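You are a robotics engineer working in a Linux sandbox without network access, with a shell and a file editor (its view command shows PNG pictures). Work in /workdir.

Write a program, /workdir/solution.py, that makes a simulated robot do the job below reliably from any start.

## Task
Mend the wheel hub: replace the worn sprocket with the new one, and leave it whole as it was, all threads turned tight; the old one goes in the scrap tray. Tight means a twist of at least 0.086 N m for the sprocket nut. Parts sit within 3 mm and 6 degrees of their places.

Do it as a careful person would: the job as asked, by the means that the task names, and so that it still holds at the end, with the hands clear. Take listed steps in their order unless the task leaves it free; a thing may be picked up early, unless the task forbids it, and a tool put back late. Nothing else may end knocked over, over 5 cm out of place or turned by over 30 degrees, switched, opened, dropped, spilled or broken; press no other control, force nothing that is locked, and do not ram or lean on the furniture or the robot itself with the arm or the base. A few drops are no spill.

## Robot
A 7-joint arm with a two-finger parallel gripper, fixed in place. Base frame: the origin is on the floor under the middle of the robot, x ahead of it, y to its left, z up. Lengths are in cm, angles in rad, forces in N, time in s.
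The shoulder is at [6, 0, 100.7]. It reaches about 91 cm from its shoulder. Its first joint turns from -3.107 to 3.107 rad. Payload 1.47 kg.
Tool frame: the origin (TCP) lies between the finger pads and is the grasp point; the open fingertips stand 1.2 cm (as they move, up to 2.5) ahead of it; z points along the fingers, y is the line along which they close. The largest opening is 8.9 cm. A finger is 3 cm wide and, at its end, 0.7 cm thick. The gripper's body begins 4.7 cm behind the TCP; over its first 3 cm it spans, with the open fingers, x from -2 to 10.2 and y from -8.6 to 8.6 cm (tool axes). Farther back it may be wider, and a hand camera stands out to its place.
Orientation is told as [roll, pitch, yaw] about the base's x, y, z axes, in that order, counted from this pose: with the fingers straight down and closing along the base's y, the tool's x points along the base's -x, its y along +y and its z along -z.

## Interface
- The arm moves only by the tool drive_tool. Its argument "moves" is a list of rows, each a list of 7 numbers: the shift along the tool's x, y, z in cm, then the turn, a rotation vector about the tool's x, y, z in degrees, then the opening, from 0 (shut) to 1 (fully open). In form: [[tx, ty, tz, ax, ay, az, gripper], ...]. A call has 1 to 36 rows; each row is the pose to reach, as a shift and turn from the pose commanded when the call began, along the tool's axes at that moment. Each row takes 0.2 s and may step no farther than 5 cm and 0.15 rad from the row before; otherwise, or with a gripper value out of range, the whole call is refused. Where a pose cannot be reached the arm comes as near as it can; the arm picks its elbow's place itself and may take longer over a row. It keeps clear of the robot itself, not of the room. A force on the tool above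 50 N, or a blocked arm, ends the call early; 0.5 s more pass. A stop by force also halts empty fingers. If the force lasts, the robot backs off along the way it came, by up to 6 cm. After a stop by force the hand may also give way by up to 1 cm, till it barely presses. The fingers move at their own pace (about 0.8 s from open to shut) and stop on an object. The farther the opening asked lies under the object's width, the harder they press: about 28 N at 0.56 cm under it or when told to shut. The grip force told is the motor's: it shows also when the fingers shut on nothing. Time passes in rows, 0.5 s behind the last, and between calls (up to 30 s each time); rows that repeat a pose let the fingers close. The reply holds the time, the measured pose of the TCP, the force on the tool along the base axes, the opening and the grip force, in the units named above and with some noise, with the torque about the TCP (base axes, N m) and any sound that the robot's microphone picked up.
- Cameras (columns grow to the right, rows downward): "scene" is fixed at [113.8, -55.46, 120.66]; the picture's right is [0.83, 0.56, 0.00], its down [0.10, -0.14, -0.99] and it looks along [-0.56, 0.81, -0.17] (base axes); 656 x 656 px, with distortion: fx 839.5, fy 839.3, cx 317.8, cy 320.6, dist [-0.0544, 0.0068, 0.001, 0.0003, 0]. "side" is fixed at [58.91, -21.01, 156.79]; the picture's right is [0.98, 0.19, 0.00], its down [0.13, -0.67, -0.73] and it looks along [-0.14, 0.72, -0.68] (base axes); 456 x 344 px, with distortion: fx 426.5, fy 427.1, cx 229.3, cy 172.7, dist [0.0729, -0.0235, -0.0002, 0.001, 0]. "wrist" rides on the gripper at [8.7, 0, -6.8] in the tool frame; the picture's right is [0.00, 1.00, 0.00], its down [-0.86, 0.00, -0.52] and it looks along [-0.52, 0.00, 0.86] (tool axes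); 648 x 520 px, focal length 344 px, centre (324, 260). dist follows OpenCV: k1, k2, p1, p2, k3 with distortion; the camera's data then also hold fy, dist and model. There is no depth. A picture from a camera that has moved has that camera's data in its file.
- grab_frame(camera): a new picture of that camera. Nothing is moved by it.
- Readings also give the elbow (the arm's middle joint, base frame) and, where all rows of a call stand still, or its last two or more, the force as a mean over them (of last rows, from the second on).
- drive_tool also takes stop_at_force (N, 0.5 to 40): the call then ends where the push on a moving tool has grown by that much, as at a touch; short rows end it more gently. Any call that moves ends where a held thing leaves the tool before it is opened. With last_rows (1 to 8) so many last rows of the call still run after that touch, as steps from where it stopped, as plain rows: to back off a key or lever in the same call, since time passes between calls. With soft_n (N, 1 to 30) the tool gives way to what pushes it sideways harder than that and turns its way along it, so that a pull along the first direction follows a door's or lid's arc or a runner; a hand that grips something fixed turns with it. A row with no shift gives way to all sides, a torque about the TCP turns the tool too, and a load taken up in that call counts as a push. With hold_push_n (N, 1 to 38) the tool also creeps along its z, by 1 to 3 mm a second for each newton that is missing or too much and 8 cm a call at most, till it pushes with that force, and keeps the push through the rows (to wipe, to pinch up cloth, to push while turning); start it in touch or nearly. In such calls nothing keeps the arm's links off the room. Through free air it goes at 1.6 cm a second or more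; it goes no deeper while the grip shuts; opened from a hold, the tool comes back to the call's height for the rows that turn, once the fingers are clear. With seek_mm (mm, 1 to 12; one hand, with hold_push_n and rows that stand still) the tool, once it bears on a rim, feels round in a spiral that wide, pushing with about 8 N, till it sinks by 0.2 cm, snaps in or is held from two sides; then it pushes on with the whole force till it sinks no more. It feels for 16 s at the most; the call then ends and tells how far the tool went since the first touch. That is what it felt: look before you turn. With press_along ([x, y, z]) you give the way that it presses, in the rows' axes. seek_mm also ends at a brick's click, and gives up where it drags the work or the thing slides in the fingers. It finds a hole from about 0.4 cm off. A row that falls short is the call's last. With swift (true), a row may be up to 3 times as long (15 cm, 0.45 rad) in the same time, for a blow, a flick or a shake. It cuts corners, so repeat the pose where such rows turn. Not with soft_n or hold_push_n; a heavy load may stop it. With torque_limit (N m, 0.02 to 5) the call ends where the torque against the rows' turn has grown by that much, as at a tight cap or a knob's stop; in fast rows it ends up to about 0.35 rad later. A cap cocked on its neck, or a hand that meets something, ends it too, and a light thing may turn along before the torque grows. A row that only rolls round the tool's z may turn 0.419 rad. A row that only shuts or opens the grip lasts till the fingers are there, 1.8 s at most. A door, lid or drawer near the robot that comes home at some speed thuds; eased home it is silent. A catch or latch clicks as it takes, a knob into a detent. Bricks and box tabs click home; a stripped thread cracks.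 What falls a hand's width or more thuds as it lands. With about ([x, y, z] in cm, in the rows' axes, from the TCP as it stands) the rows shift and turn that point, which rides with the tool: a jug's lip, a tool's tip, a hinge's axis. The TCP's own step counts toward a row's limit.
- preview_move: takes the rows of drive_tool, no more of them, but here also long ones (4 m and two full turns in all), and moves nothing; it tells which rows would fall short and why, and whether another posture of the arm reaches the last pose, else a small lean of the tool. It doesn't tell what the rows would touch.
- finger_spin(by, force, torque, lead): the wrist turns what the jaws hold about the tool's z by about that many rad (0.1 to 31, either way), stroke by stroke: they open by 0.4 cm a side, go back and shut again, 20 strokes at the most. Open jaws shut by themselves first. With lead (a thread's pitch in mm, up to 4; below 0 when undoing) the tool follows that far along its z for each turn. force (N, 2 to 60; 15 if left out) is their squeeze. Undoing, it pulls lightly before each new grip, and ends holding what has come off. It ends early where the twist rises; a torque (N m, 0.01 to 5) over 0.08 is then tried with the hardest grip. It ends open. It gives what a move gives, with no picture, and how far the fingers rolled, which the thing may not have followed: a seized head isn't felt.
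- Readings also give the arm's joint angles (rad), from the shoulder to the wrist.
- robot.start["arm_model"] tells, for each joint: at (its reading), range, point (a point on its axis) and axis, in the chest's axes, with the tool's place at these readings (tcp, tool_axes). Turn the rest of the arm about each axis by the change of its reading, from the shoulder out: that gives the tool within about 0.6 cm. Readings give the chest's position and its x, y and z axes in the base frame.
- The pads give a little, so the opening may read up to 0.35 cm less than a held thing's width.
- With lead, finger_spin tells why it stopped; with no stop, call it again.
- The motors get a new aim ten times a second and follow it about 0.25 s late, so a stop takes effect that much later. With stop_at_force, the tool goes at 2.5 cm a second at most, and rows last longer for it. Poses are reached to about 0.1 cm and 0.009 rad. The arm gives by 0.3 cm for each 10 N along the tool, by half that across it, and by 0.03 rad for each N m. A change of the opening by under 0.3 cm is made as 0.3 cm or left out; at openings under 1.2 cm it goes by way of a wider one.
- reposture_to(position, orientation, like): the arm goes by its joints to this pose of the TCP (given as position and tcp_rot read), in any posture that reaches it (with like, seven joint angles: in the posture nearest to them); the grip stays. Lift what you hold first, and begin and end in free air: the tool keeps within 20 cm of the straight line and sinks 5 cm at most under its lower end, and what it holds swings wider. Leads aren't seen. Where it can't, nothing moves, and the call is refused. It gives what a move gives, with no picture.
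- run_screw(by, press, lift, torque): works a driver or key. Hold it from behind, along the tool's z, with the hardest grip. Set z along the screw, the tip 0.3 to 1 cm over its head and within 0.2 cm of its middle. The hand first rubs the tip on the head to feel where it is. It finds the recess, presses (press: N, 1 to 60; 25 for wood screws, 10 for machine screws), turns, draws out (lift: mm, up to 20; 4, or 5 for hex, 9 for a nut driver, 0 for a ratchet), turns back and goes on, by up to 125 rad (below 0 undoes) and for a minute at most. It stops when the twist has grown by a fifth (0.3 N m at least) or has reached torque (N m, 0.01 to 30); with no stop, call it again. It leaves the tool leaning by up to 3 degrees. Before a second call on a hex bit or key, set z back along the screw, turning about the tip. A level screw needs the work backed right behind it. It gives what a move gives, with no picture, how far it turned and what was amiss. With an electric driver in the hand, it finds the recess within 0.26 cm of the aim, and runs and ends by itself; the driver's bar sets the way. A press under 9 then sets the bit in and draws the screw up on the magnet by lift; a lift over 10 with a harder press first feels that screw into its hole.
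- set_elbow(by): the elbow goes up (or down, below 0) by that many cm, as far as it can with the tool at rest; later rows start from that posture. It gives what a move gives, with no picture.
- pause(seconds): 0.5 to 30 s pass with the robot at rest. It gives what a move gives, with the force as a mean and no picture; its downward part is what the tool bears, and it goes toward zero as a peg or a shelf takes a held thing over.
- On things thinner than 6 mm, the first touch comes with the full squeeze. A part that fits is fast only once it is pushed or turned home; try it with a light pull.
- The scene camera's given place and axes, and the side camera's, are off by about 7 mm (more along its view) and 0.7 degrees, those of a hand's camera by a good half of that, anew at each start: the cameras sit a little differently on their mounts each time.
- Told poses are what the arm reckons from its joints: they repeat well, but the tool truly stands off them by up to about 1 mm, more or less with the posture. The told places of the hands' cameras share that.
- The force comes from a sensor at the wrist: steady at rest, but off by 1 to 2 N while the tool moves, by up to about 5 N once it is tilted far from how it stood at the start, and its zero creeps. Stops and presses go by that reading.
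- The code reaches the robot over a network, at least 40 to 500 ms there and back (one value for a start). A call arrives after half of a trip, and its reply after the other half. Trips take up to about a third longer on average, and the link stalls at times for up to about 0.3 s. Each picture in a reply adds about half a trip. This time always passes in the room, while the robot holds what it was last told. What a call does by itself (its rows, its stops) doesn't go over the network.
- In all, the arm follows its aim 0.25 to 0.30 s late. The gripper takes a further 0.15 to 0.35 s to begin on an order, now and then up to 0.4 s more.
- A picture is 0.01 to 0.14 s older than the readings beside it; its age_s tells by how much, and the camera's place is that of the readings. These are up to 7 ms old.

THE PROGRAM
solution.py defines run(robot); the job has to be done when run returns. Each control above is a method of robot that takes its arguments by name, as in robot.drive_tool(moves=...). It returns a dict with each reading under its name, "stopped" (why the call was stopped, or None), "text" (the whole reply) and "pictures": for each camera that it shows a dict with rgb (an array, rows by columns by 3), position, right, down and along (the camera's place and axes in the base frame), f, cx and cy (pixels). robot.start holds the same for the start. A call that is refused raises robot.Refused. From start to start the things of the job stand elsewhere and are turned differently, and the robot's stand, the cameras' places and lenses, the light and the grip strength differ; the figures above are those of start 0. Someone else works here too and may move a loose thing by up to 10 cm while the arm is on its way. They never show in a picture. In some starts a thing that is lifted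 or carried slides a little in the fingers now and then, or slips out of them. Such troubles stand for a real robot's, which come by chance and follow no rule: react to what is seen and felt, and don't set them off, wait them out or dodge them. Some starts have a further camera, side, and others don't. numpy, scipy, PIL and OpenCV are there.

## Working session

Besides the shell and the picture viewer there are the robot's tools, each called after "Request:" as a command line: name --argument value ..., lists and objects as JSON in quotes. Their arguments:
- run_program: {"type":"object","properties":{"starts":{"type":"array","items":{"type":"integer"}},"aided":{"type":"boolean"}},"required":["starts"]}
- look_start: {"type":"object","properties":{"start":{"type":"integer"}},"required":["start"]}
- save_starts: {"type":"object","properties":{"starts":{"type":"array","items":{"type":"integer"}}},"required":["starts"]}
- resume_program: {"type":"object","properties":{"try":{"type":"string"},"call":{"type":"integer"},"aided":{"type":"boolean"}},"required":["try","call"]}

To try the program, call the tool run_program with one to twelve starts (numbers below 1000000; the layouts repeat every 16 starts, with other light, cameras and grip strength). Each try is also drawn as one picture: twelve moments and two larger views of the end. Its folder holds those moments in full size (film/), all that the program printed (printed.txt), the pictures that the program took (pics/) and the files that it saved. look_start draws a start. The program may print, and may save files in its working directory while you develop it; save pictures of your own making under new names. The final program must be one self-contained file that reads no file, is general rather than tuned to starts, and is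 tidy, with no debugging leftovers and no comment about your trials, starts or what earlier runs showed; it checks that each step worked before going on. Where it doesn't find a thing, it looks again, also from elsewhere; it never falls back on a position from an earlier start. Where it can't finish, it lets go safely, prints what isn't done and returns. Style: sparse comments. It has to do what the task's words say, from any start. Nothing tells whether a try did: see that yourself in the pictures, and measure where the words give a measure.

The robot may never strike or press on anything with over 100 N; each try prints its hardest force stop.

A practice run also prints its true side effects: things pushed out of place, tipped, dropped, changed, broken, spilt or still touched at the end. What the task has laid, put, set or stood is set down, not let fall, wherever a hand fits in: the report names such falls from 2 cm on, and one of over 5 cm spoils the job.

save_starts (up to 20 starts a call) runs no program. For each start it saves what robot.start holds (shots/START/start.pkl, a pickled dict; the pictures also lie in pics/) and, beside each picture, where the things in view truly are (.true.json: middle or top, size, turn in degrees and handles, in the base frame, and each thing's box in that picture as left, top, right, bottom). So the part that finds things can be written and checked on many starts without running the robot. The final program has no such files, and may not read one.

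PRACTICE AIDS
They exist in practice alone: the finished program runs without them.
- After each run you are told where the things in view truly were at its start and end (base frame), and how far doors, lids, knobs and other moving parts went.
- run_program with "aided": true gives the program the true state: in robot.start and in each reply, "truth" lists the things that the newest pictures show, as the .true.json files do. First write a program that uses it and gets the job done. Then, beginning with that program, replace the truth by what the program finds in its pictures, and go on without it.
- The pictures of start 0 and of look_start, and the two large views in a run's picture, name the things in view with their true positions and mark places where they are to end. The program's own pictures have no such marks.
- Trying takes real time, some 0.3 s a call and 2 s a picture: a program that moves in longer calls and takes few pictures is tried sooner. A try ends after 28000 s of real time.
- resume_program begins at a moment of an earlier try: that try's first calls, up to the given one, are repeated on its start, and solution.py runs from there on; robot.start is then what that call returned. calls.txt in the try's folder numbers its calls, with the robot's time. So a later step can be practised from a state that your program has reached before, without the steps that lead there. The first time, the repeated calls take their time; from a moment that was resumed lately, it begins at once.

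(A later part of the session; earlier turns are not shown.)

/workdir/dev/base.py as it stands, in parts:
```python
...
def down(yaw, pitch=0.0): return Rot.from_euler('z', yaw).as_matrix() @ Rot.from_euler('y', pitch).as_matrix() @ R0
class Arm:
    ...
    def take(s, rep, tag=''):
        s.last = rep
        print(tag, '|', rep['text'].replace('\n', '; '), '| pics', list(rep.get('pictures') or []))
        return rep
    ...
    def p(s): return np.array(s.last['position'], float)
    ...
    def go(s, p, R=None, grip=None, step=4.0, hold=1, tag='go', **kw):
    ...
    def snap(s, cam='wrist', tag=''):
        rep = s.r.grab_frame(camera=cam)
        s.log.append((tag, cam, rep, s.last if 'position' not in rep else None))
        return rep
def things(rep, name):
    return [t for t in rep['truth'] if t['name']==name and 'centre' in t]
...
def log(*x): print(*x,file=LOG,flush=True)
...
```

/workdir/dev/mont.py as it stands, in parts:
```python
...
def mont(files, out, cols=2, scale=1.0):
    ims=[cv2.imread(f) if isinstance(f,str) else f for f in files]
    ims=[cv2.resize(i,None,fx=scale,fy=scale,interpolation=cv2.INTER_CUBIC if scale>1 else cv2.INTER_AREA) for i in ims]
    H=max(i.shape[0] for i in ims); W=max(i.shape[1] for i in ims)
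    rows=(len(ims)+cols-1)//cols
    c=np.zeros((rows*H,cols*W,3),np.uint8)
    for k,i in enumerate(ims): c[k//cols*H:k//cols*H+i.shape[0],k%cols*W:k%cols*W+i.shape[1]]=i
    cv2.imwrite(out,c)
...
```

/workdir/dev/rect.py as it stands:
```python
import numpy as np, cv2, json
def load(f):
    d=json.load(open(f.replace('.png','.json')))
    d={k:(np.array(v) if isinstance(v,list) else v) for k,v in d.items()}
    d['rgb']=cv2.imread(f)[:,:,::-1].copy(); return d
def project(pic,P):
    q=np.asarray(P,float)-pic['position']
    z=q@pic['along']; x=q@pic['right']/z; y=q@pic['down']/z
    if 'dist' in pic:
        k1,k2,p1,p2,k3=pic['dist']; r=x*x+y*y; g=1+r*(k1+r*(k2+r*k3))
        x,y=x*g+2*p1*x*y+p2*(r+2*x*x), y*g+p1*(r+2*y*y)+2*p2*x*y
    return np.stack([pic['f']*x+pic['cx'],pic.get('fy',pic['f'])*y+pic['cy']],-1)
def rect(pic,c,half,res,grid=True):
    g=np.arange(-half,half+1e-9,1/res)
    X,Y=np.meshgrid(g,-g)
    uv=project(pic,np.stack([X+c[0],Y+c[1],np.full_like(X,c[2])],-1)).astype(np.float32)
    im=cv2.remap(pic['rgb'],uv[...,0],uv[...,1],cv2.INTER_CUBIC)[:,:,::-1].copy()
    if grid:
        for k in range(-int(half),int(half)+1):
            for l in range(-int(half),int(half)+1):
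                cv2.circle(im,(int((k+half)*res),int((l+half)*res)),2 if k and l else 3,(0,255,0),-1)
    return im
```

```bash
cd /workdir; ls runs/007_start14/pics/*wrist.png | tr '\n' ' '; python3 -c "
import sys,glob; sys.path.insert(0,'dev')
from rect import *; from mont import mont
f=sorted(glob.glob('runs/007_start14/pics/*wrist.png'))
ims=[cv2.imread(x)[270:420,250:400] for x in (f[1],f[4],f[5],f[6],f[7],f[8],f[10],f[11])]
mont(ims,'pics/a.png',4,3.0)
mont([f[8],f[9],f[-2],f[-1]],'pics/b.png',2,1.0)
"
```

```text
runs/007_start14/pics/000_wrist.png runs/007_start14/pics/007_wrist.png runs/007_start14/pics/016_wrist.png runs/007_start14/pics/021_wrist.png runs/007_start14/pics/026_wrist.png runs/007_start14/pics/031_wrist.png runs/007_start14/pics/044_wrist.png runs/007_start14/pics/050_wrist.png runs/007_start14/pics/052_wrist.png runs/007_start14/pics/054_wrist.png runs/007_start14/pics/064_wrist.png runs/007_start14/pics/069_wrist.png runs/007_start14/pics/071_wrist.png runs/007_start14/pics/073_wrist.png runs/007_start14/pics/083_wrist.png runs/007_start14/pics/088_wrist.png runs/007_start14/pics/090_wrist.png runs/007_start14/pics/092_wrist.png runs/007_start14/pics/102_wrist.png runs/007_start14/pics/108_wrist.png runs/007_start14/pics/110_wrist.png runs/007_start14/pics/112_wrist.png 
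```

View /workdir/pics/a.png

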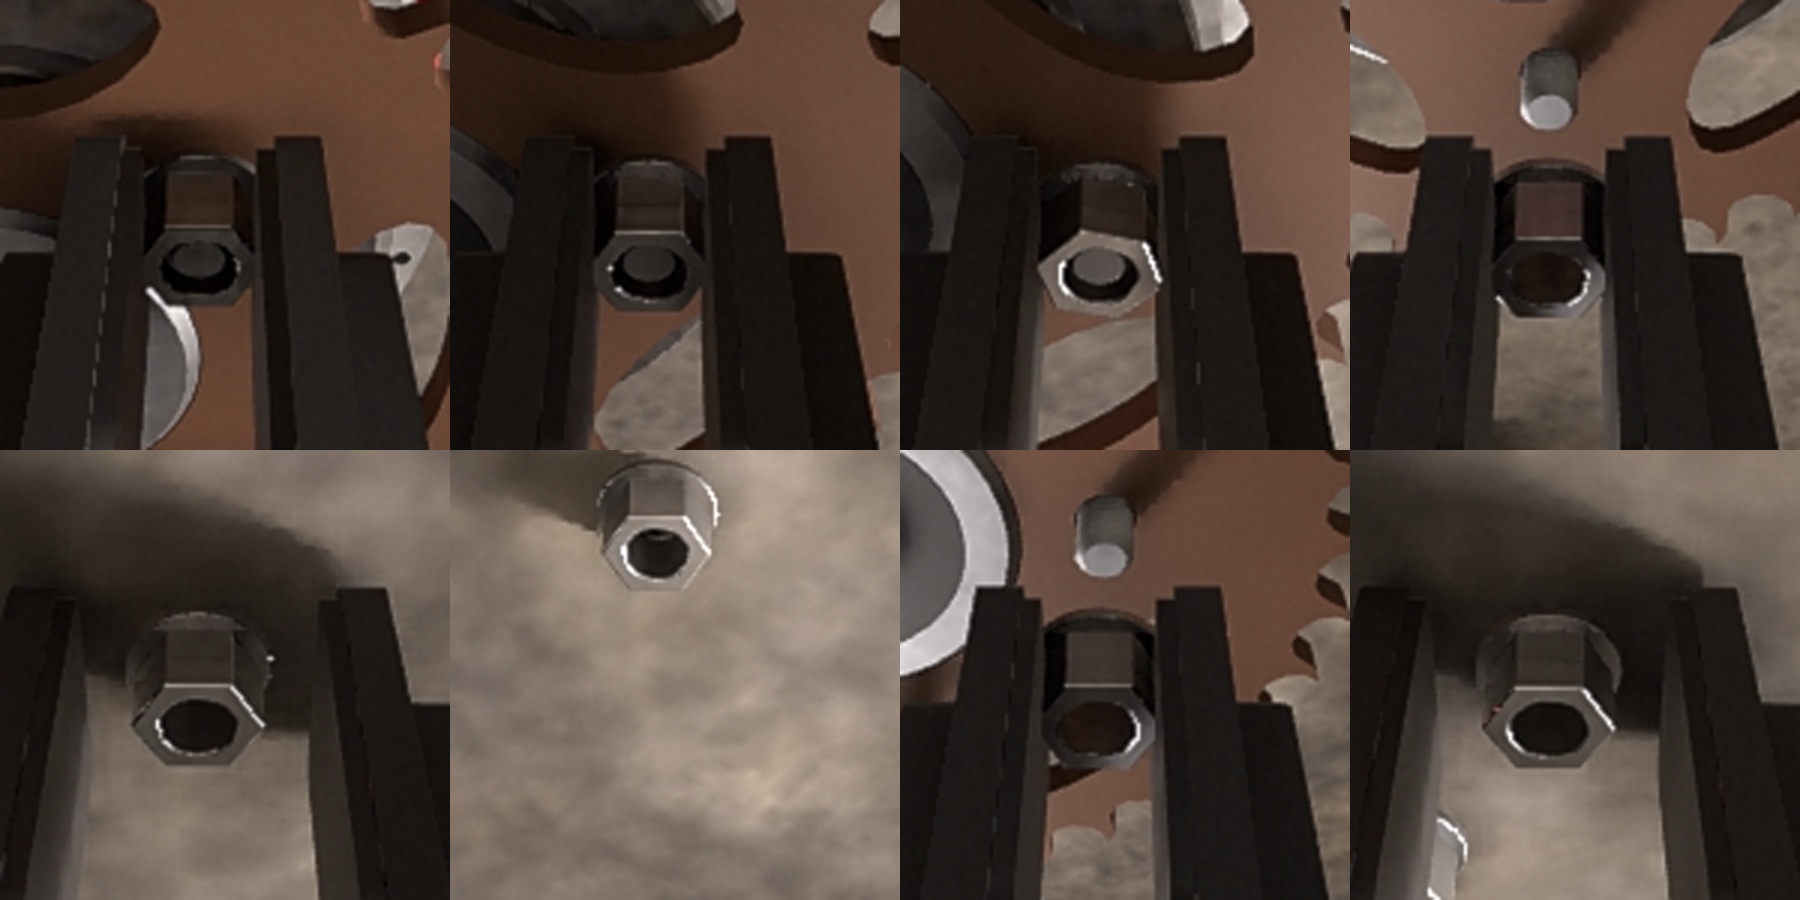

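View /workdir/pics/b.png

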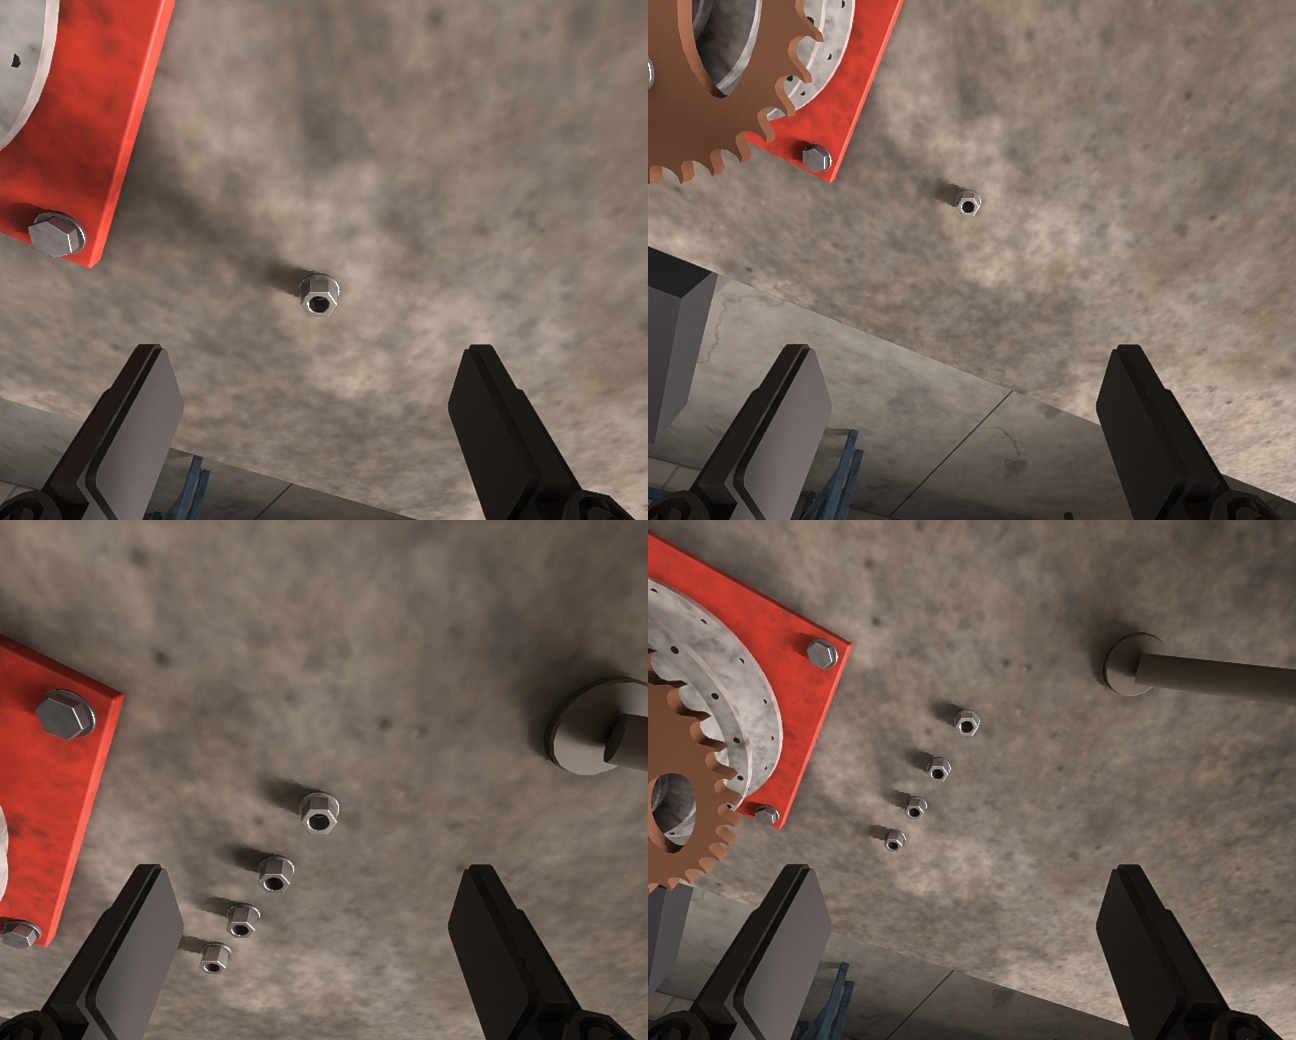

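```bash
cd /workdir; cat >> dev/base.py <<'EOF'
def info(a,name,tag=''):
    rep=a.snap(tag=tag); a.log[-1]+=(a.last,); t=things(rep,name)
    t=min(t,key=lambda t:np.linalg.norm(np.array(t['centre'])-a.p)) if t else None; log('   ',t and (t['name'],t['centre'],t['yaw'],t['tilt'])); return t
def fine(a,p,R,tol=0.04):
    for k in range(4):
        if k and np.linalg.norm((a.p-p)[:2])<tol: break
        a.go(p,R,tag='fine')
EOF
cat dev/base.py > solution.py; cat >> solution.py <<'EOF'
def run(robot):
    a = Arm(robot); a.last=robot.pause(seconds=0.5); a.grip=1
    hub=np.array([47,-15.5,89.5]); tray=np.array([40.5,6,80.4]); new=np.array([60.5,6,81.5])
    Y=np.pi
    a.go(hub+[0,0,8],down(Y)); info(a,'worn sprocket','nonuts')
    a.go(hub+[0,0,2.5],down(Y)); fine(a,hub+[0,0,2.0],down(Y))
    a.go(hub+[0,0,-0.5],down(Y),step=0.1,stop_at_force=3,tag='touch')
    a.go(np.r_[a.p[:2],max(a.p[2]+0.15,90.2)],down(Y))
    a.go(a.p,a.R,grip=0.8,hold=6,tag='grip'); info(a,'worn sprocket','held')
    a.go(a.p+[0,0,2.5],a.R,step=0.2,hold=3,tag='lift'); info(a,'worn sprocket','held')
    a.go(np.r_[tray[:2],a.p[2]],down(Y),step=2,hold=3,tag='over'); info(a,'worn sprocket','held')
    a.go(tray+[0,0,3],down(Y),step=2)
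    a.go(tray+[0,0,0],down(Y),step=0.1,stop_at_force=3,tag='set')
    a.go(a.p,a.R,grip=1,hold=4,tag='open'); info(a,'worn sprocket','laid')
    a.go(a.p+[0,0,3],a.R,step=0.5,hold=2,tag='up')
    a.go(a.p+[0,0,14],a.R,hold=2,tag='up'); info(a,'worn sprocket','laid')
    a.go(hub+[0,0,9],down(Y)); info(a,'worn sprocket','bare')
    a.go(hub+[0,0,5],down(Y,-0.4)); info(a,'worn sprocket','bare')
    Yn=np.pi*1.25
    a.go(new+[0,0,15],down(Yn)); a.go(new+[0,0,3],down(Yn)); fine(a,new+[0,0,2],down(Yn))
    a.go(new+[0,0,0],down(Yn),step=0.1,stop_at_force=3,tag='touch')
    a.go(a.p+[0,0,0.15],down(Yn))
    a.go(a.p,a.R,grip=0.8,hold=6,tag='grip'); info(a,'new sprocket','held')
    a.go(np.r_[a.p[:2],93.5],a.R,step=1.5,hold=3,tag='lift'); info(a,'new sprocket','held')
    a.go(hub+[0,0,4],down(Y),step=2,hold=3,tag='over'); info(a,'new sprocket','held')
    for off,dy in (([0,0],0),([0.1,0],0),([0,0.2],0),([0.3,0],0),([0,0],0.03),([0,0],0.06),([0,0],0)):
        fine(a,hub+[*off,2.8],down(Y+dy)); t=info(a,'new sprocket','held')
        a.go(hub+[*off,0.5],down(Y+dy),step=0.1,stop_at_force=4,tag=f'ins{off}{dy}'); info(a,'new sprocket','held')
        a.take(robot.pause(seconds=0.5))
        a.go(a.p+[0,0,1.5],a.R,step=0.3)
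    pickle.dump(a.log, open('log.pkl','wb'))
EOF
```

```text
(no output)
```

Request:
resume_program --try "007_start14" --call 92 --aided true

```text
start 14: the program ran to its end; ended at 948 s after 86 calls; force stops 0; side effects: hub sprocket is still touched; picture: runs/008_start14/film.png
truly, at the start (base frame, cm): new sprocket middle [60.5, 6.0, 81.5], turned -45.0 degrees; sprocket nut middle [49.9, -18.4, 90.3], turned -90.0 degrees; sprocket nut middle [49.9, -12.6, 90.3], turned -90.0 degrees; sprocket nut middle [44.1, -12.6, 90.3], turned -90.0 degrees; sprocket nut middle [44.1, -18.4, 90.3], turned -90.0 degrees; worn sprocket middle [47.0, -15.5, 89.5], turned -90.0 degrees; scrap tray top [40.5, 6.0, 80.4], turned -90.0 degrees; scrap tray middle [40.5, 6.0, 81.5], turned -90.0 degrees; sprocket rest middle [60.5, 6.0, 80.6], turned -90.0 degrees
truly, at the end (base frame, cm): new sprocket middle [47.0, -15.5, 91.0], turned -90.0 degrees; sprocket nut middle [42.1, -31.9, 80.5], turned -60.0 degrees; sprocket nut middle [46.0, -31.9, 80.5], turned -121.0 degrees; sprocket nut middle [49.9, -31.9, 80.5], turned -120.0 degrees; sprocket nut middle [54.1, -31.9, 80.5], turned -120.0 degrees; worn sprocket middle [40.5, 6.1, 80.7], turned -90.0 degrees; scrap tray top [40.5, 6.0, 80.4], turned -90.0 degrees; scrap tray middle [40.5, 6.0, 81.5], turned -90.0 degrees; sprocket rest middle [60.4, 6.0, 80.6], turned -90.0 degrees; wheel hub leaflet middle [83.3, -8.7, 93.3], turned -95.0 degrees
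```

```bash
cd /workdir; grep -v "^go\|^fine" runs/008*/log.txt | cut -c1-150; tail -1 runs/008*/calls.txt
```

```text
    ('worn sprocket', [47.0, -15.5, 89.5], -90.0, 0)
touch      t=842.3 p=[47.07, -15.51, 89.54] r=[0.001, 0.0, 3.14] F=[0.0, 0.3, 1.2] T=[-0.05, 0.0, -0.01] w=8.88 g=0.0 j7=-0.354 {'stopped in row 24': 
grip       t=846.0 p=[47.05, -15.54, 90.2] r=[0.001, 0.002, 3.14] F=[-0.22, -1.03, 1.23] T=[-0.01, -0.1, 0.0] w=8.23 g=28.5 j7=-0.353 {} 
    ('worn sprocket', [47.0, -15.5, 89.5], -90.0, 0)
lift       t=850.2 p=[47.05, -15.45, 92.7] r=[-0.001, 0.0, 3.14] F=[0.07, 0.11, -5.06] T=[-0.02, -0.02, 0.0] w=8.23 g=28.0 j7=-0.339 {} 
    ('worn sprocket', [47.1, -15.4, 92.0], -90.0, 0)
over       t=854.1 p=[40.46, 5.93, 92.73] r=[0.0, -0.002, -3.136] F=[0.19, 0.15, -4.9] T=[0.01, 0.02, 0.01] w=8.23 g=28.1 j7=0.183 {} 
    ('worn sprocket', [40.4, 5.9, 92.0], -90.0, 0)
set        t=860.6 p=[40.5, 6.04, 81.93] r=[0.002, 0.007, 3.138] F=[0.0, 0.4, -5.0] T=[-0.07, -0.04, 0.02] w=8.23 g=27.8 j7=0.19 {'stopped in row 18':
open       t=862.6 p=[40.5, 6.04, 81.94] r=[0.002, 0.007, 3.138] F=[0.04, 0.13, -0.55] T=[-0.06, 0.0, 0.01] w=8.88 g=0.0 j7=0.19 {} 
    ('worn sprocket', [40.5, 6.1, 80.7], -90.0, 0)
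up         t=865.1 p=[40.51, 6.06, 84.93] r=[0.002, 0.007, 3.138] F=[0.12, 0.09, 0.41] T=[-0.06, -0.02, 0.01] w=8.88 g=0.1 j7=0.192 {} 
up         t=867.0 p=[40.57, 5.99, 98.89] r=[-0.002, 0.004, 3.138] F=[-0.33, 0.16, 0.84] T=[-0.06, -0.01, 0.01] w=8.88 g=0.0 j7=0.188 {} 
    ('worn sprocket', [40.5, 6.1, 80.7], -90.0, 0)
    ('worn sprocket', [40.5, 6.1, 80.7], -90.0, 0)
    ('worn sprocket', [40.5, 6.1, 80.7], -90.0, 0)
touch      t=880.5 p=[60.54, 5.97, 82.44] r=[0.0, 0.002, -2.356] F=[-0.8, 0.3, 1.0] T=[-0.05, -0.09, 0.0] w=8.88 g=0.1 j7=-0.723 {'stopped in row 13':
grip       t=884.1 p=[60.54, 6.01, 82.71] r=[0.0, -0.005, -2.356] F=[-0.76, 0.07, 2.4] T=[0.03, -0.07, 0.07] w=8.28 g=28.5 j7=-0.717 {} 
    ('new sprocket', [60.5, 6.0, 81.5], -45.0, 0)
lift       t=887.2 p=[60.53, 5.93, 93.29] r=[-0.002, -0.007, -2.356] F=[0.01, 0.13, -4.99] T=[-0.01, -0.04, 0.01] w=8.28 g=27.6 j7=-0.7 {} 
    ('new sprocket', [60.5, 6.0, 92.1], -45.0, 0)
over       t=891.3 p=[46.91, -15.42, 93.46] r=[-0.002, 0.004, 3.14] F=[0.0, -0.06, -5.11] T=[-0.02, 0.01, 0.01] w=8.28 g=27.4 j7=-0.337 {} 
    ('new sprocket', [46.9, -15.4, 92.3], -90.0, 0)
    ('new sprocket', [47.0, -15.5, 91.1], -90.0, 0)
ins[0, 0]0 t=900.7 p=[47.02, -15.48, 90.72] r=[0.004, -0.005, 3.14] F=[0.1, 0.0, -4.4] T=[-0.01, -0.01, 0.02] w=8.28 g=28.1 j7=-0.346 {'stopped in row
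    ('new sprocket', [47.0, -15.5, 89.5], -90.0, 0)
           t=902.1 p=[47.03, -15.49, 90.73] r=[0.004, -0.005, 3.14] F=[0.17, 0.07, -5.01] T=[0.01, -0.02, 0.02] w=8.28 g=28.1 j7=-0.344 {} 
    ('new sprocket', [47.1, -15.5, 91.1], -90.0, 0)
ins[0.1, 0]0 t=907.1 p=[47.05, -15.53, 92.09] r=[-0.002, 0.0, 3.14] F=[0.2, 0.3, -5.1] T=[-0.04, 0.0, 0.01] w=8.28 g=27.5 j7=-0.347 {'stopped in row 5
    ('new sprocket', [47.1, -15.5, 90.9], -90.0, 0)
           t=908.4 p=[47.05, -15.54, 92.09] r=[-0.002, 0.0, 3.14] F=[0.24, 0.05, -5.05] T=[0.0, 0.01, 0.01] w=8.28 g=28.2 j7=-0.347 {} 
    ('new sprocket', [47.0, -15.2, 91.1], -90.0, 0)
ins[0, 0.2]0 t=913.3 p=[46.96, -15.29, 92.21] r=[-0.002, 0.0, 3.14] F=[-0.1, 0.5, -4.4] T=[-0.09, -0.04, 0.02] w=8.28 g=27.9 j7=-0.34 {'stopped in row
    ('new sprocket', [47.0, -15.3, 91.0], -90.0, 0)
           t=914.7 p=[46.98, -15.3, 92.23] r=[-0.002, 0.0, 3.14] F=[0.19, 0.22, -4.76] T=[-0.03, 0.0, 0.02] w=8.28 g=28.2 j7=-0.34 {} 
    ('new sprocket', [47.3, -15.5, 91.1], -90.0, 0)
ins[0.3, 0]0 t=919.7 p=[47.3, -15.54, 92.2] r=[0.0, -0.003, 3.14] F=[0.3, 0.3, -5.0] T=[-0.05, 0.02, 0.01] w=8.28 g=28.2 j7=-0.344 {'stopped in row 5'
    ('new sprocket', [47.3, -15.5, 91.0], -90.0, 0)
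           t=921.1 p=[47.33, -15.55, 92.23] r=[0.0, -0.003, 3.14] F=[0.32, 0.27, -5.05] T=[-0.02, 0.03, 0.0] w=8.28 g=27.9 j7=-0.344 {} 
    ('new sprocket', [47.0, -15.4, 91.0], -88.0, 1)
ins[0, 0]0.03 t=929.2 p=[46.97, -15.5, 92.12] r=[-0.002, 0.007, -3.114] F=[0.2, -0.4, -5.0] T=[-0.03, -0.01, -0.01] w=8.28 g=28.0 j7=-0.375 {'stopped 
    ('new sprocket', [47.0, -15.4, 90.9], -88.0, 1)
           t=930.6 p=[46.99, -15.5, 92.14] r=[-0.002, 0.007, -3.114] F=[0.26, 0.03, -5.0] T=[-0.03, -0.01, 0.0] w=8.28 g=28.0 j7=-0.375 {} 
    ('new sprocket', [47.0, -15.5, 91.1], -86.0, 0)
ins[0, 0]0.06 t=935.4 p=[47.01, -15.53, 92.21] r=[-0.002, -0.005, -3.076] F=[0.1, 0.2, -4.4] T=[-0.03, -0.01, 0.01] w=8.28 g=28.6 j7=-0.41 {'stopped i
    ('new sprocket', [47.0, -15.5, 91.0], -86.0, 0)
           t=936.8 p=[47.04, -15.54, 92.23] r=[-0.002, -0.003, -3.076] F=[0.26, 0.16, -4.97] T=[-0.01, -0.02, 0.0] w=8.28 g=27.8 j7=-0.412 {} 
    ('new sprocket', [47.0, -15.4, 91.1], -90.0, 0)
ins[0, 0]0 t=944.6 p=[46.99, -15.49, 90.73] r=[0.004, 0.0, 3.14] F=[0.0, -0.1, -4.0] T=[0.0, 0.02, 0.03] w=8.28 g=28.3 j7=-0.344 {'stopped in row 20':
    ('new sprocket', [47.0, -15.5, 89.5], -90.0, 0)
           t=946.0 p=[47.0, -15.48, 90.74] r=[0.005, 0.0, 3.14] F=[0.16, 0.05, -4.87] T=[0.02, -0.05, 0.01] w=8.28 g=27.6 j7=-0.344 {} 
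178 948.0 s drive_tool
```

```bash
cd /workdir; ls -l --time-style=full-iso runs/008*/pics/*.png runs/008*/log.txt | awk '{print $7,$9}' | sed -n '1,6p;$p' ; python3 -c "
import sys,glob,pickle; sys.path.insert(0,'dev')
from rect import *; from mont import mont
L=pickle.load(open(glob.glob('runs/008*/log.pkl')[0],'rb'))
print([l[0] for l in L])
mont([L[i][2]['pictures']['wrist']['rgb'][:,:,::-1] for i in (0,2,5,6,7,11)],'pics/a.png',3,1.0)
"
```

```text
23:23:40.114950702 runs/008_start14/log.txt
00:00:00.000000000 runs/008_start14/pics/113_wrist.png
00:00:00.000000000 runs/008_start14/pics/116_wrist.png
00:00:00.000000000 runs/008_start14/pics/124_wrist.png
00:00:00.000000000 runs/008_start14/pics/126_wrist.png
00:00:00.000000000 runs/008_start14/pics/128_wrist.png
00:00:00.000000000 runs/008_start14/pics/199_wrist.png
['nonuts', 'held', 'held', 'held', 'laid', 'laid', 'bare', 'bare', 'held', 'held', 'held', 'held', 'held', 'held', 'held', 'held', 'held', 'held', 'held', 'held', 'held', 'held', 'held', 'held', 'held']
```

View /workdir/pics/a.png

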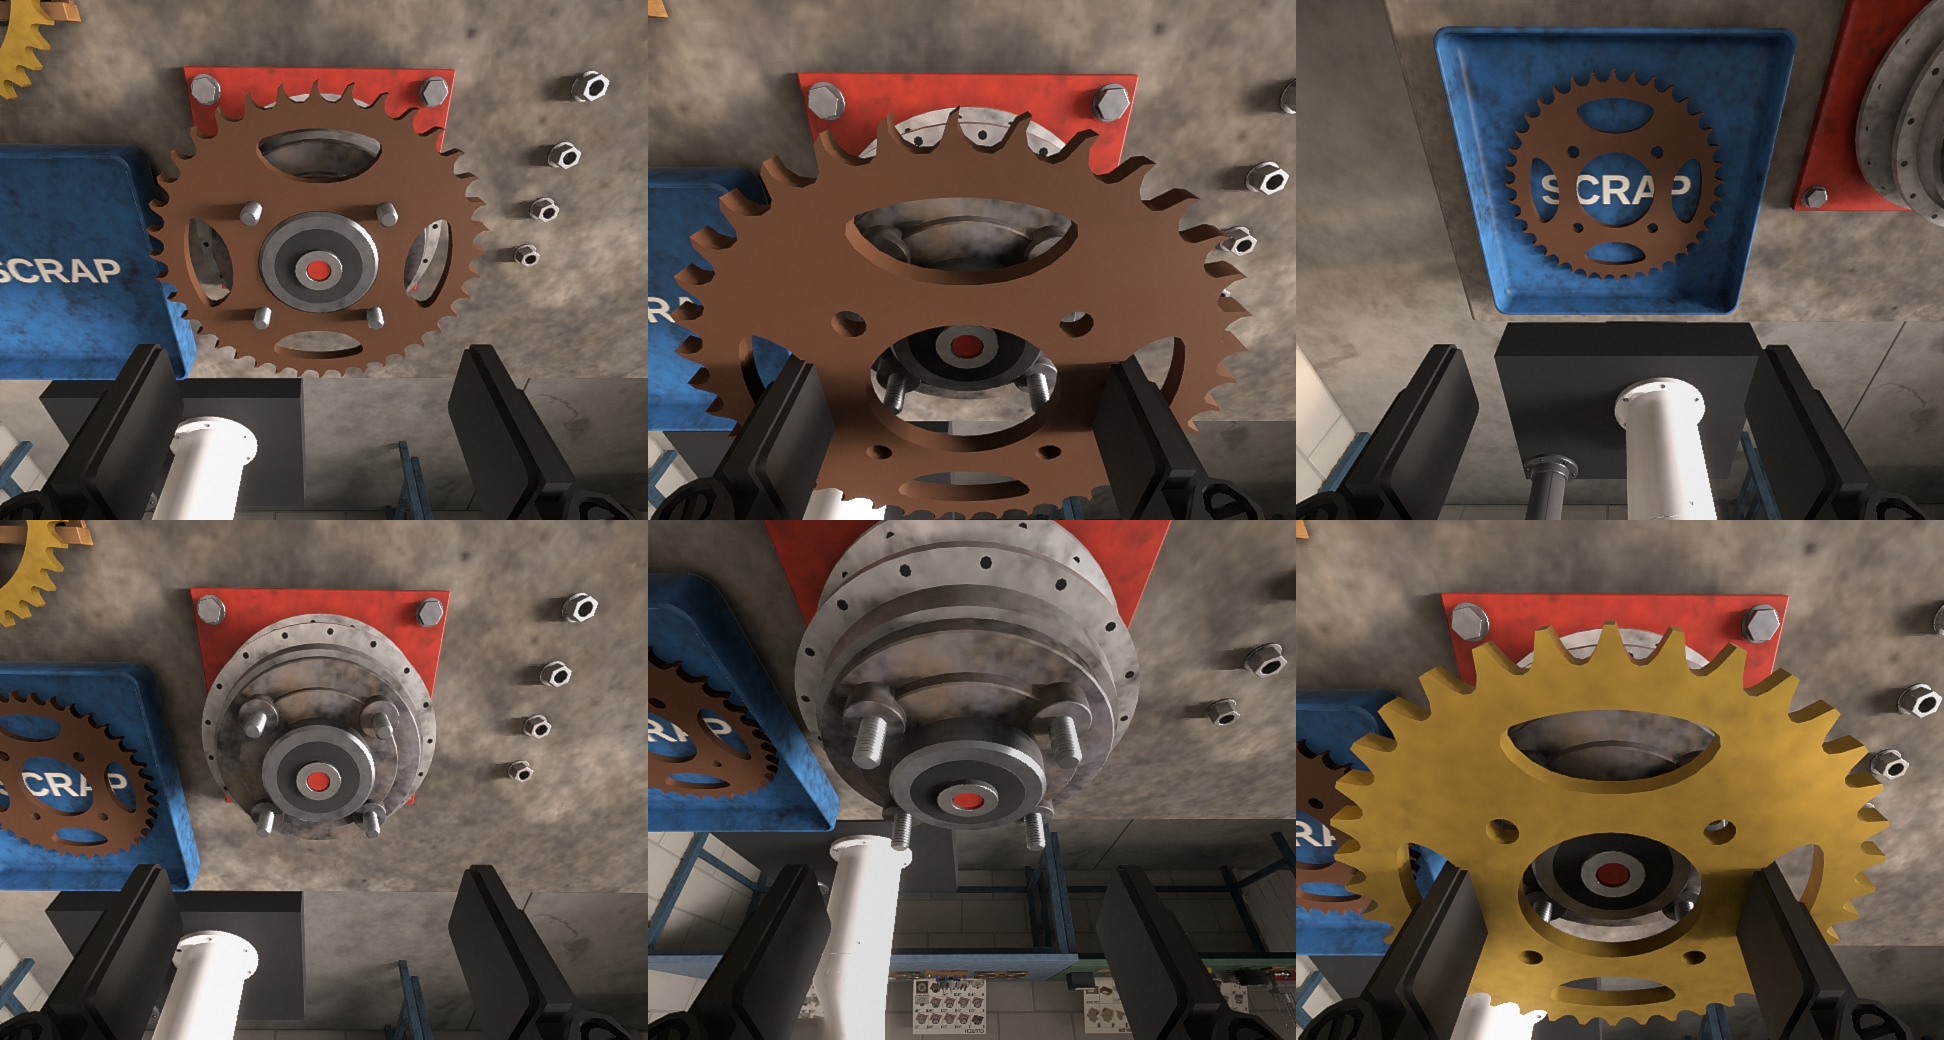

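Request:
save_starts --starts '[100,101,102,103,104,105,106,107,108,109,110,111,112,113,114,115,116,117,118,119]'

```text
shots/100: start.pkl, pics/000_scene.true.json, pics/000_wrist.true.json, pics/000_side.true.json
shots/101: start.pkl, pics/000_scene.true.json, pics/000_wrist.true.json, pics/000_side.true.json
shots/102: start.pkl, pics/000_scene.true.json, pics/000_wrist.true.json, pics/000_side.true.json
shots/103: start.pkl, pics/000_scene.true.json, pics/000_wrist.true.json, pics/000_side.true.json
shots/104: start.pkl, pics/000_scene.true.json, pics/000_wrist.true.json, pics/000_side.true.json
shots/105: start.pkl, pics/000_scene.true.json, pics/000_wrist.true.json, pics/000_side.true.json
shots/106: start.pkl, pics/000_scene.true.json, pics/000_wrist.true.json, pics/000_side.true.json
shots/107: start.pkl, pics/000_scene.true.json, pics/000_wrist.true.json, pics/000_side.true.json
shots/108: start.pkl, pics/000_scene.true.json, pics/000_wrist.true.json, pics/000_side.true.json
shots/109: start.pkl, pics/000_scene.true.json, pics/000_wrist.true.json, pics/000_side.true.json
shots/110: start.pkl, pics/000_scene.true.json, pics/000_wrist.true.json, pics/000_side.true.json
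shots/111: start.pkl, pics/000_scene.true.json, pics/000_wrist.true.json, pics/000_side.true.json
shots/112: start.pkl, pics/000_scene.true.json, pics/000_wrist.true.json, pics/000_side.true.json
shots/113: start.pkl, pics/000_scene.true.json, pics/000_wrist.true.json, pics/000_side.true.json
shots/114: start.pkl, pics/000_scene.true.json, pics/000_wrist.true.json, pics/000_side.true.json
shots/115: start.pkl, pics/000_scene.true.json, pics/000_wrist.true.json, pics/000_side.true.json
shots/116: start.pkl, pics/000_scene.true.json, pics/000_wrist.true.json, pics/000_side.true.json
shots/117: start.pkl, pics/000_scene.true.json, pics/000_wrist.true.json, pics/000_side.true.json
shots/118: start.pkl, pics/000_scene.true.json, pics/000_wrist.true.json, pics/000_side.true.json
shots/119: start.pkl, pics/000_scene.true.json, pics/000_wrist.true.json, pics/000_side.true.json
```

Request:
save_starts --starts '[120,121,122,123,124,125,126,127,128,129,130,131,132,133,134,135,136,137,138,139]'

```text
shots/120: start.pkl, pics/000_scene.true.json, pics/000_wrist.true.json, pics/000_side.true.json
shots/121: start.pkl, pics/000_scene.true.json, pics/000_wrist.true.json, pics/000_side.true.json
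shots/122: start.pkl, pics/000_scene.true.json, pics/000_wrist.true.json, pics/000_side.true.json
shots/123: start.pkl, pics/000_scene.true.json, pics/000_wrist.true.json, pics/000_side.true.json
shots/124: start.pkl, pics/000_scene.true.json, pics/000_wrist.true.json, pics/000_side.true.json
shots/125: start.pkl, pics/000_scene.true.json, pics/000_wrist.true.json, pics/000_side.true.json
shots/126: start.pkl, pics/000_scene.true.json, pics/000_wrist.true.json, pics/000_side.true.json
shots/127: start.pkl, pics/000_scene.true.json, pics/000_wrist.true.json, pics/000_side.true.json
shots/128: start.pkl, pics/000_scene.true.json, pics/000_wrist.true.json, pics/000_side.true.json
shots/129: start.pkl, pics/000_scene.true.json, pics/000_wrist.true.json, pics/000_side.true.json
shots/130: start.pkl, pics/000_scene.true.json, pics/000_wrist.true.json, pics/000_side.true.json
shots/131: start.pkl, pics/000_scene.true.json, pics/000_wrist.true.json, pics/000_side.true.json
shots/132: start.pkl, pics/000_scene.true.json, pics/000_wrist.true.json, pics/000_side.true.json
shots/133: start.pkl, pics/000_scene.true.json, pics/000_wrist.true.json, pics/000_side.true.json
shots/134: start.pkl, pics/000_scene.true.json, pics/000_wrist.true.json, pics/000_side.true.json
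shots/135: start.pkl, pics/000_scene.true.json, pics/000_wrist.true.json, pics/000_side.true.json
shots/136: start.pkl, pics/000_scene.true.json, pics/000_wrist.true.json, pics/000_side.true.json
shots/137: start.pkl, pics/000_scene.true.json, pics/000_wrist.true.json, pics/000_side.true.json
shots/138: start.pkl, pics/000_scene.true.json, pics/000_wrist.true.json, pics/000_side.true.json
shots/139: start.pkl, pics/000_scene.true.json, pics/000_wrist.true.json, pics/000_side.true.json
```

```bash
cd /workdir; cat > dev/shots.py <<'EOF'
import pickle,json,glob,numpy as np
def shots():
    for i in sorted(int(p.split('/')[1]) for p in glob.glob('shots/*')):
        s=pickle.load(open(f'shots/{i}/start.pkl','rb')); T={}
        for f in glob.glob(f'shots/{i}/pics/*.true.json'):
            for t in json.load(open(f))['things']:
                if 'centre' in t: T[t['name']]=t
        yield i,s,T
EOF
python3 - <<'EOF'
import sys; sys.path.insert(0,'dev')
from shots import *; from rect import *; from mont import mont
import matplotlib
EOF
python3 - <<'EOF'
import sys; sys.path.insert(0,'dev')
from shots import *; from rect import *; from mont import mont
ims=[];st={k:[] for k in ('worn','new','tray','bench','red')}
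lay=set()
for i,s,T in shots():
    h=np.array(T['worn sprocket']['centre']); n=np.array(T['new sprocket']['centre']); y=np.radians(T['worn sprocket']['yaw'])
    ex=np.array([np.cos(y),np.sin(y),0]); ey=np.array([-np.sin(y),np.cos(y),0])
    lay.add((tuple(np.round([(n-h)@ex,(n-h)@ey])),len(s['pictures'])))
    tray=h-21.5*ex-6.5*ey; tray[2]=80.4
    for c,p in s['pictures'].items():
        a=np.linspace(0,6.28,40); ring=np.c_[np.cos(a),np.sin(a),0*a]
        for k,P in (('worn',h+[0,0,.3]+6.6*ring),('new',n+[0,0,.3]+6.6*ring),('tray',tray+6*ring),('bench',h+20*ex+[0,0,-9.5]+5*ring)):
            uv=project(p,P).round().astype(int); H,W=p['rgb'].shape[:2]
            if (uv>=0).all() and (uv<[W,H]).all():
                st[k].append(np.median(p['rgb'][uv[:,1],uv[:,0]],0))
    if i>=100:
        im=s['pictures']['wrist']['rgb'][:,:,::-1]; ims.append(im)
mont(ims,'pics/a.png',8,0.38)
print(lay)
for k,v in st.items():
    if not v: continue
    v=np.array(v,float); u=np.log((v[:,0]+8)/(v[:,1]+8)); w=np.log((v[:,1]+8)/(v[:,2]+8))
    print(k,len(v),'lum',np.percentile(v.mean(1),[0,5,50,95,100]).round(),'u',np.percentile(u,[0,5,15,50,85,95,100]).round(2),'w',np.percentile(w,[0,5,15,50,85,95,100]).round(2))
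EOF
```

```text
{((np.float64(-22.0), np.float64(14.0)), 3), ((np.float64(-21.0), np.float64(13.0)), 3), ((np.float64(-21.0), np.float64(14.0)), 3)}
worn 160 lum [ 33.  58.  79. 114. 136.] u [0.07 0.17 0.25 0.34 0.39 0.41 0.58] w [0.05 0.1  0.15 0.23 0.28 0.31 0.36]
new 146 lum [ 48.  75. 113. 175. 236.] u [0.   0.13 0.2  0.24 0.28 0.32 0.48] w [0.2  0.32 0.47 0.69 0.78 0.8  0.82]
tray 145 lum [ 51.  63.  86. 108. 127.] u [-0.42 -0.37 -0.35 -0.3  -0.24 -0.2   0.02] w [-0.34 -0.31 -0.29 -0.26 -0.22 -0.2  -0.06]
bench 138 lum [ 23.  37. 116. 161. 227.] u [0.03 0.05 0.09 0.12 0.16 0.18 0.31] w [0.01 0.05 0.08 0.12 0.15 0.17 0.21]Traceback (most recent call last):
  File "<stdin>", line 3, in <module>
ModuleNotFoundError: No module named 'matplotlib'
```

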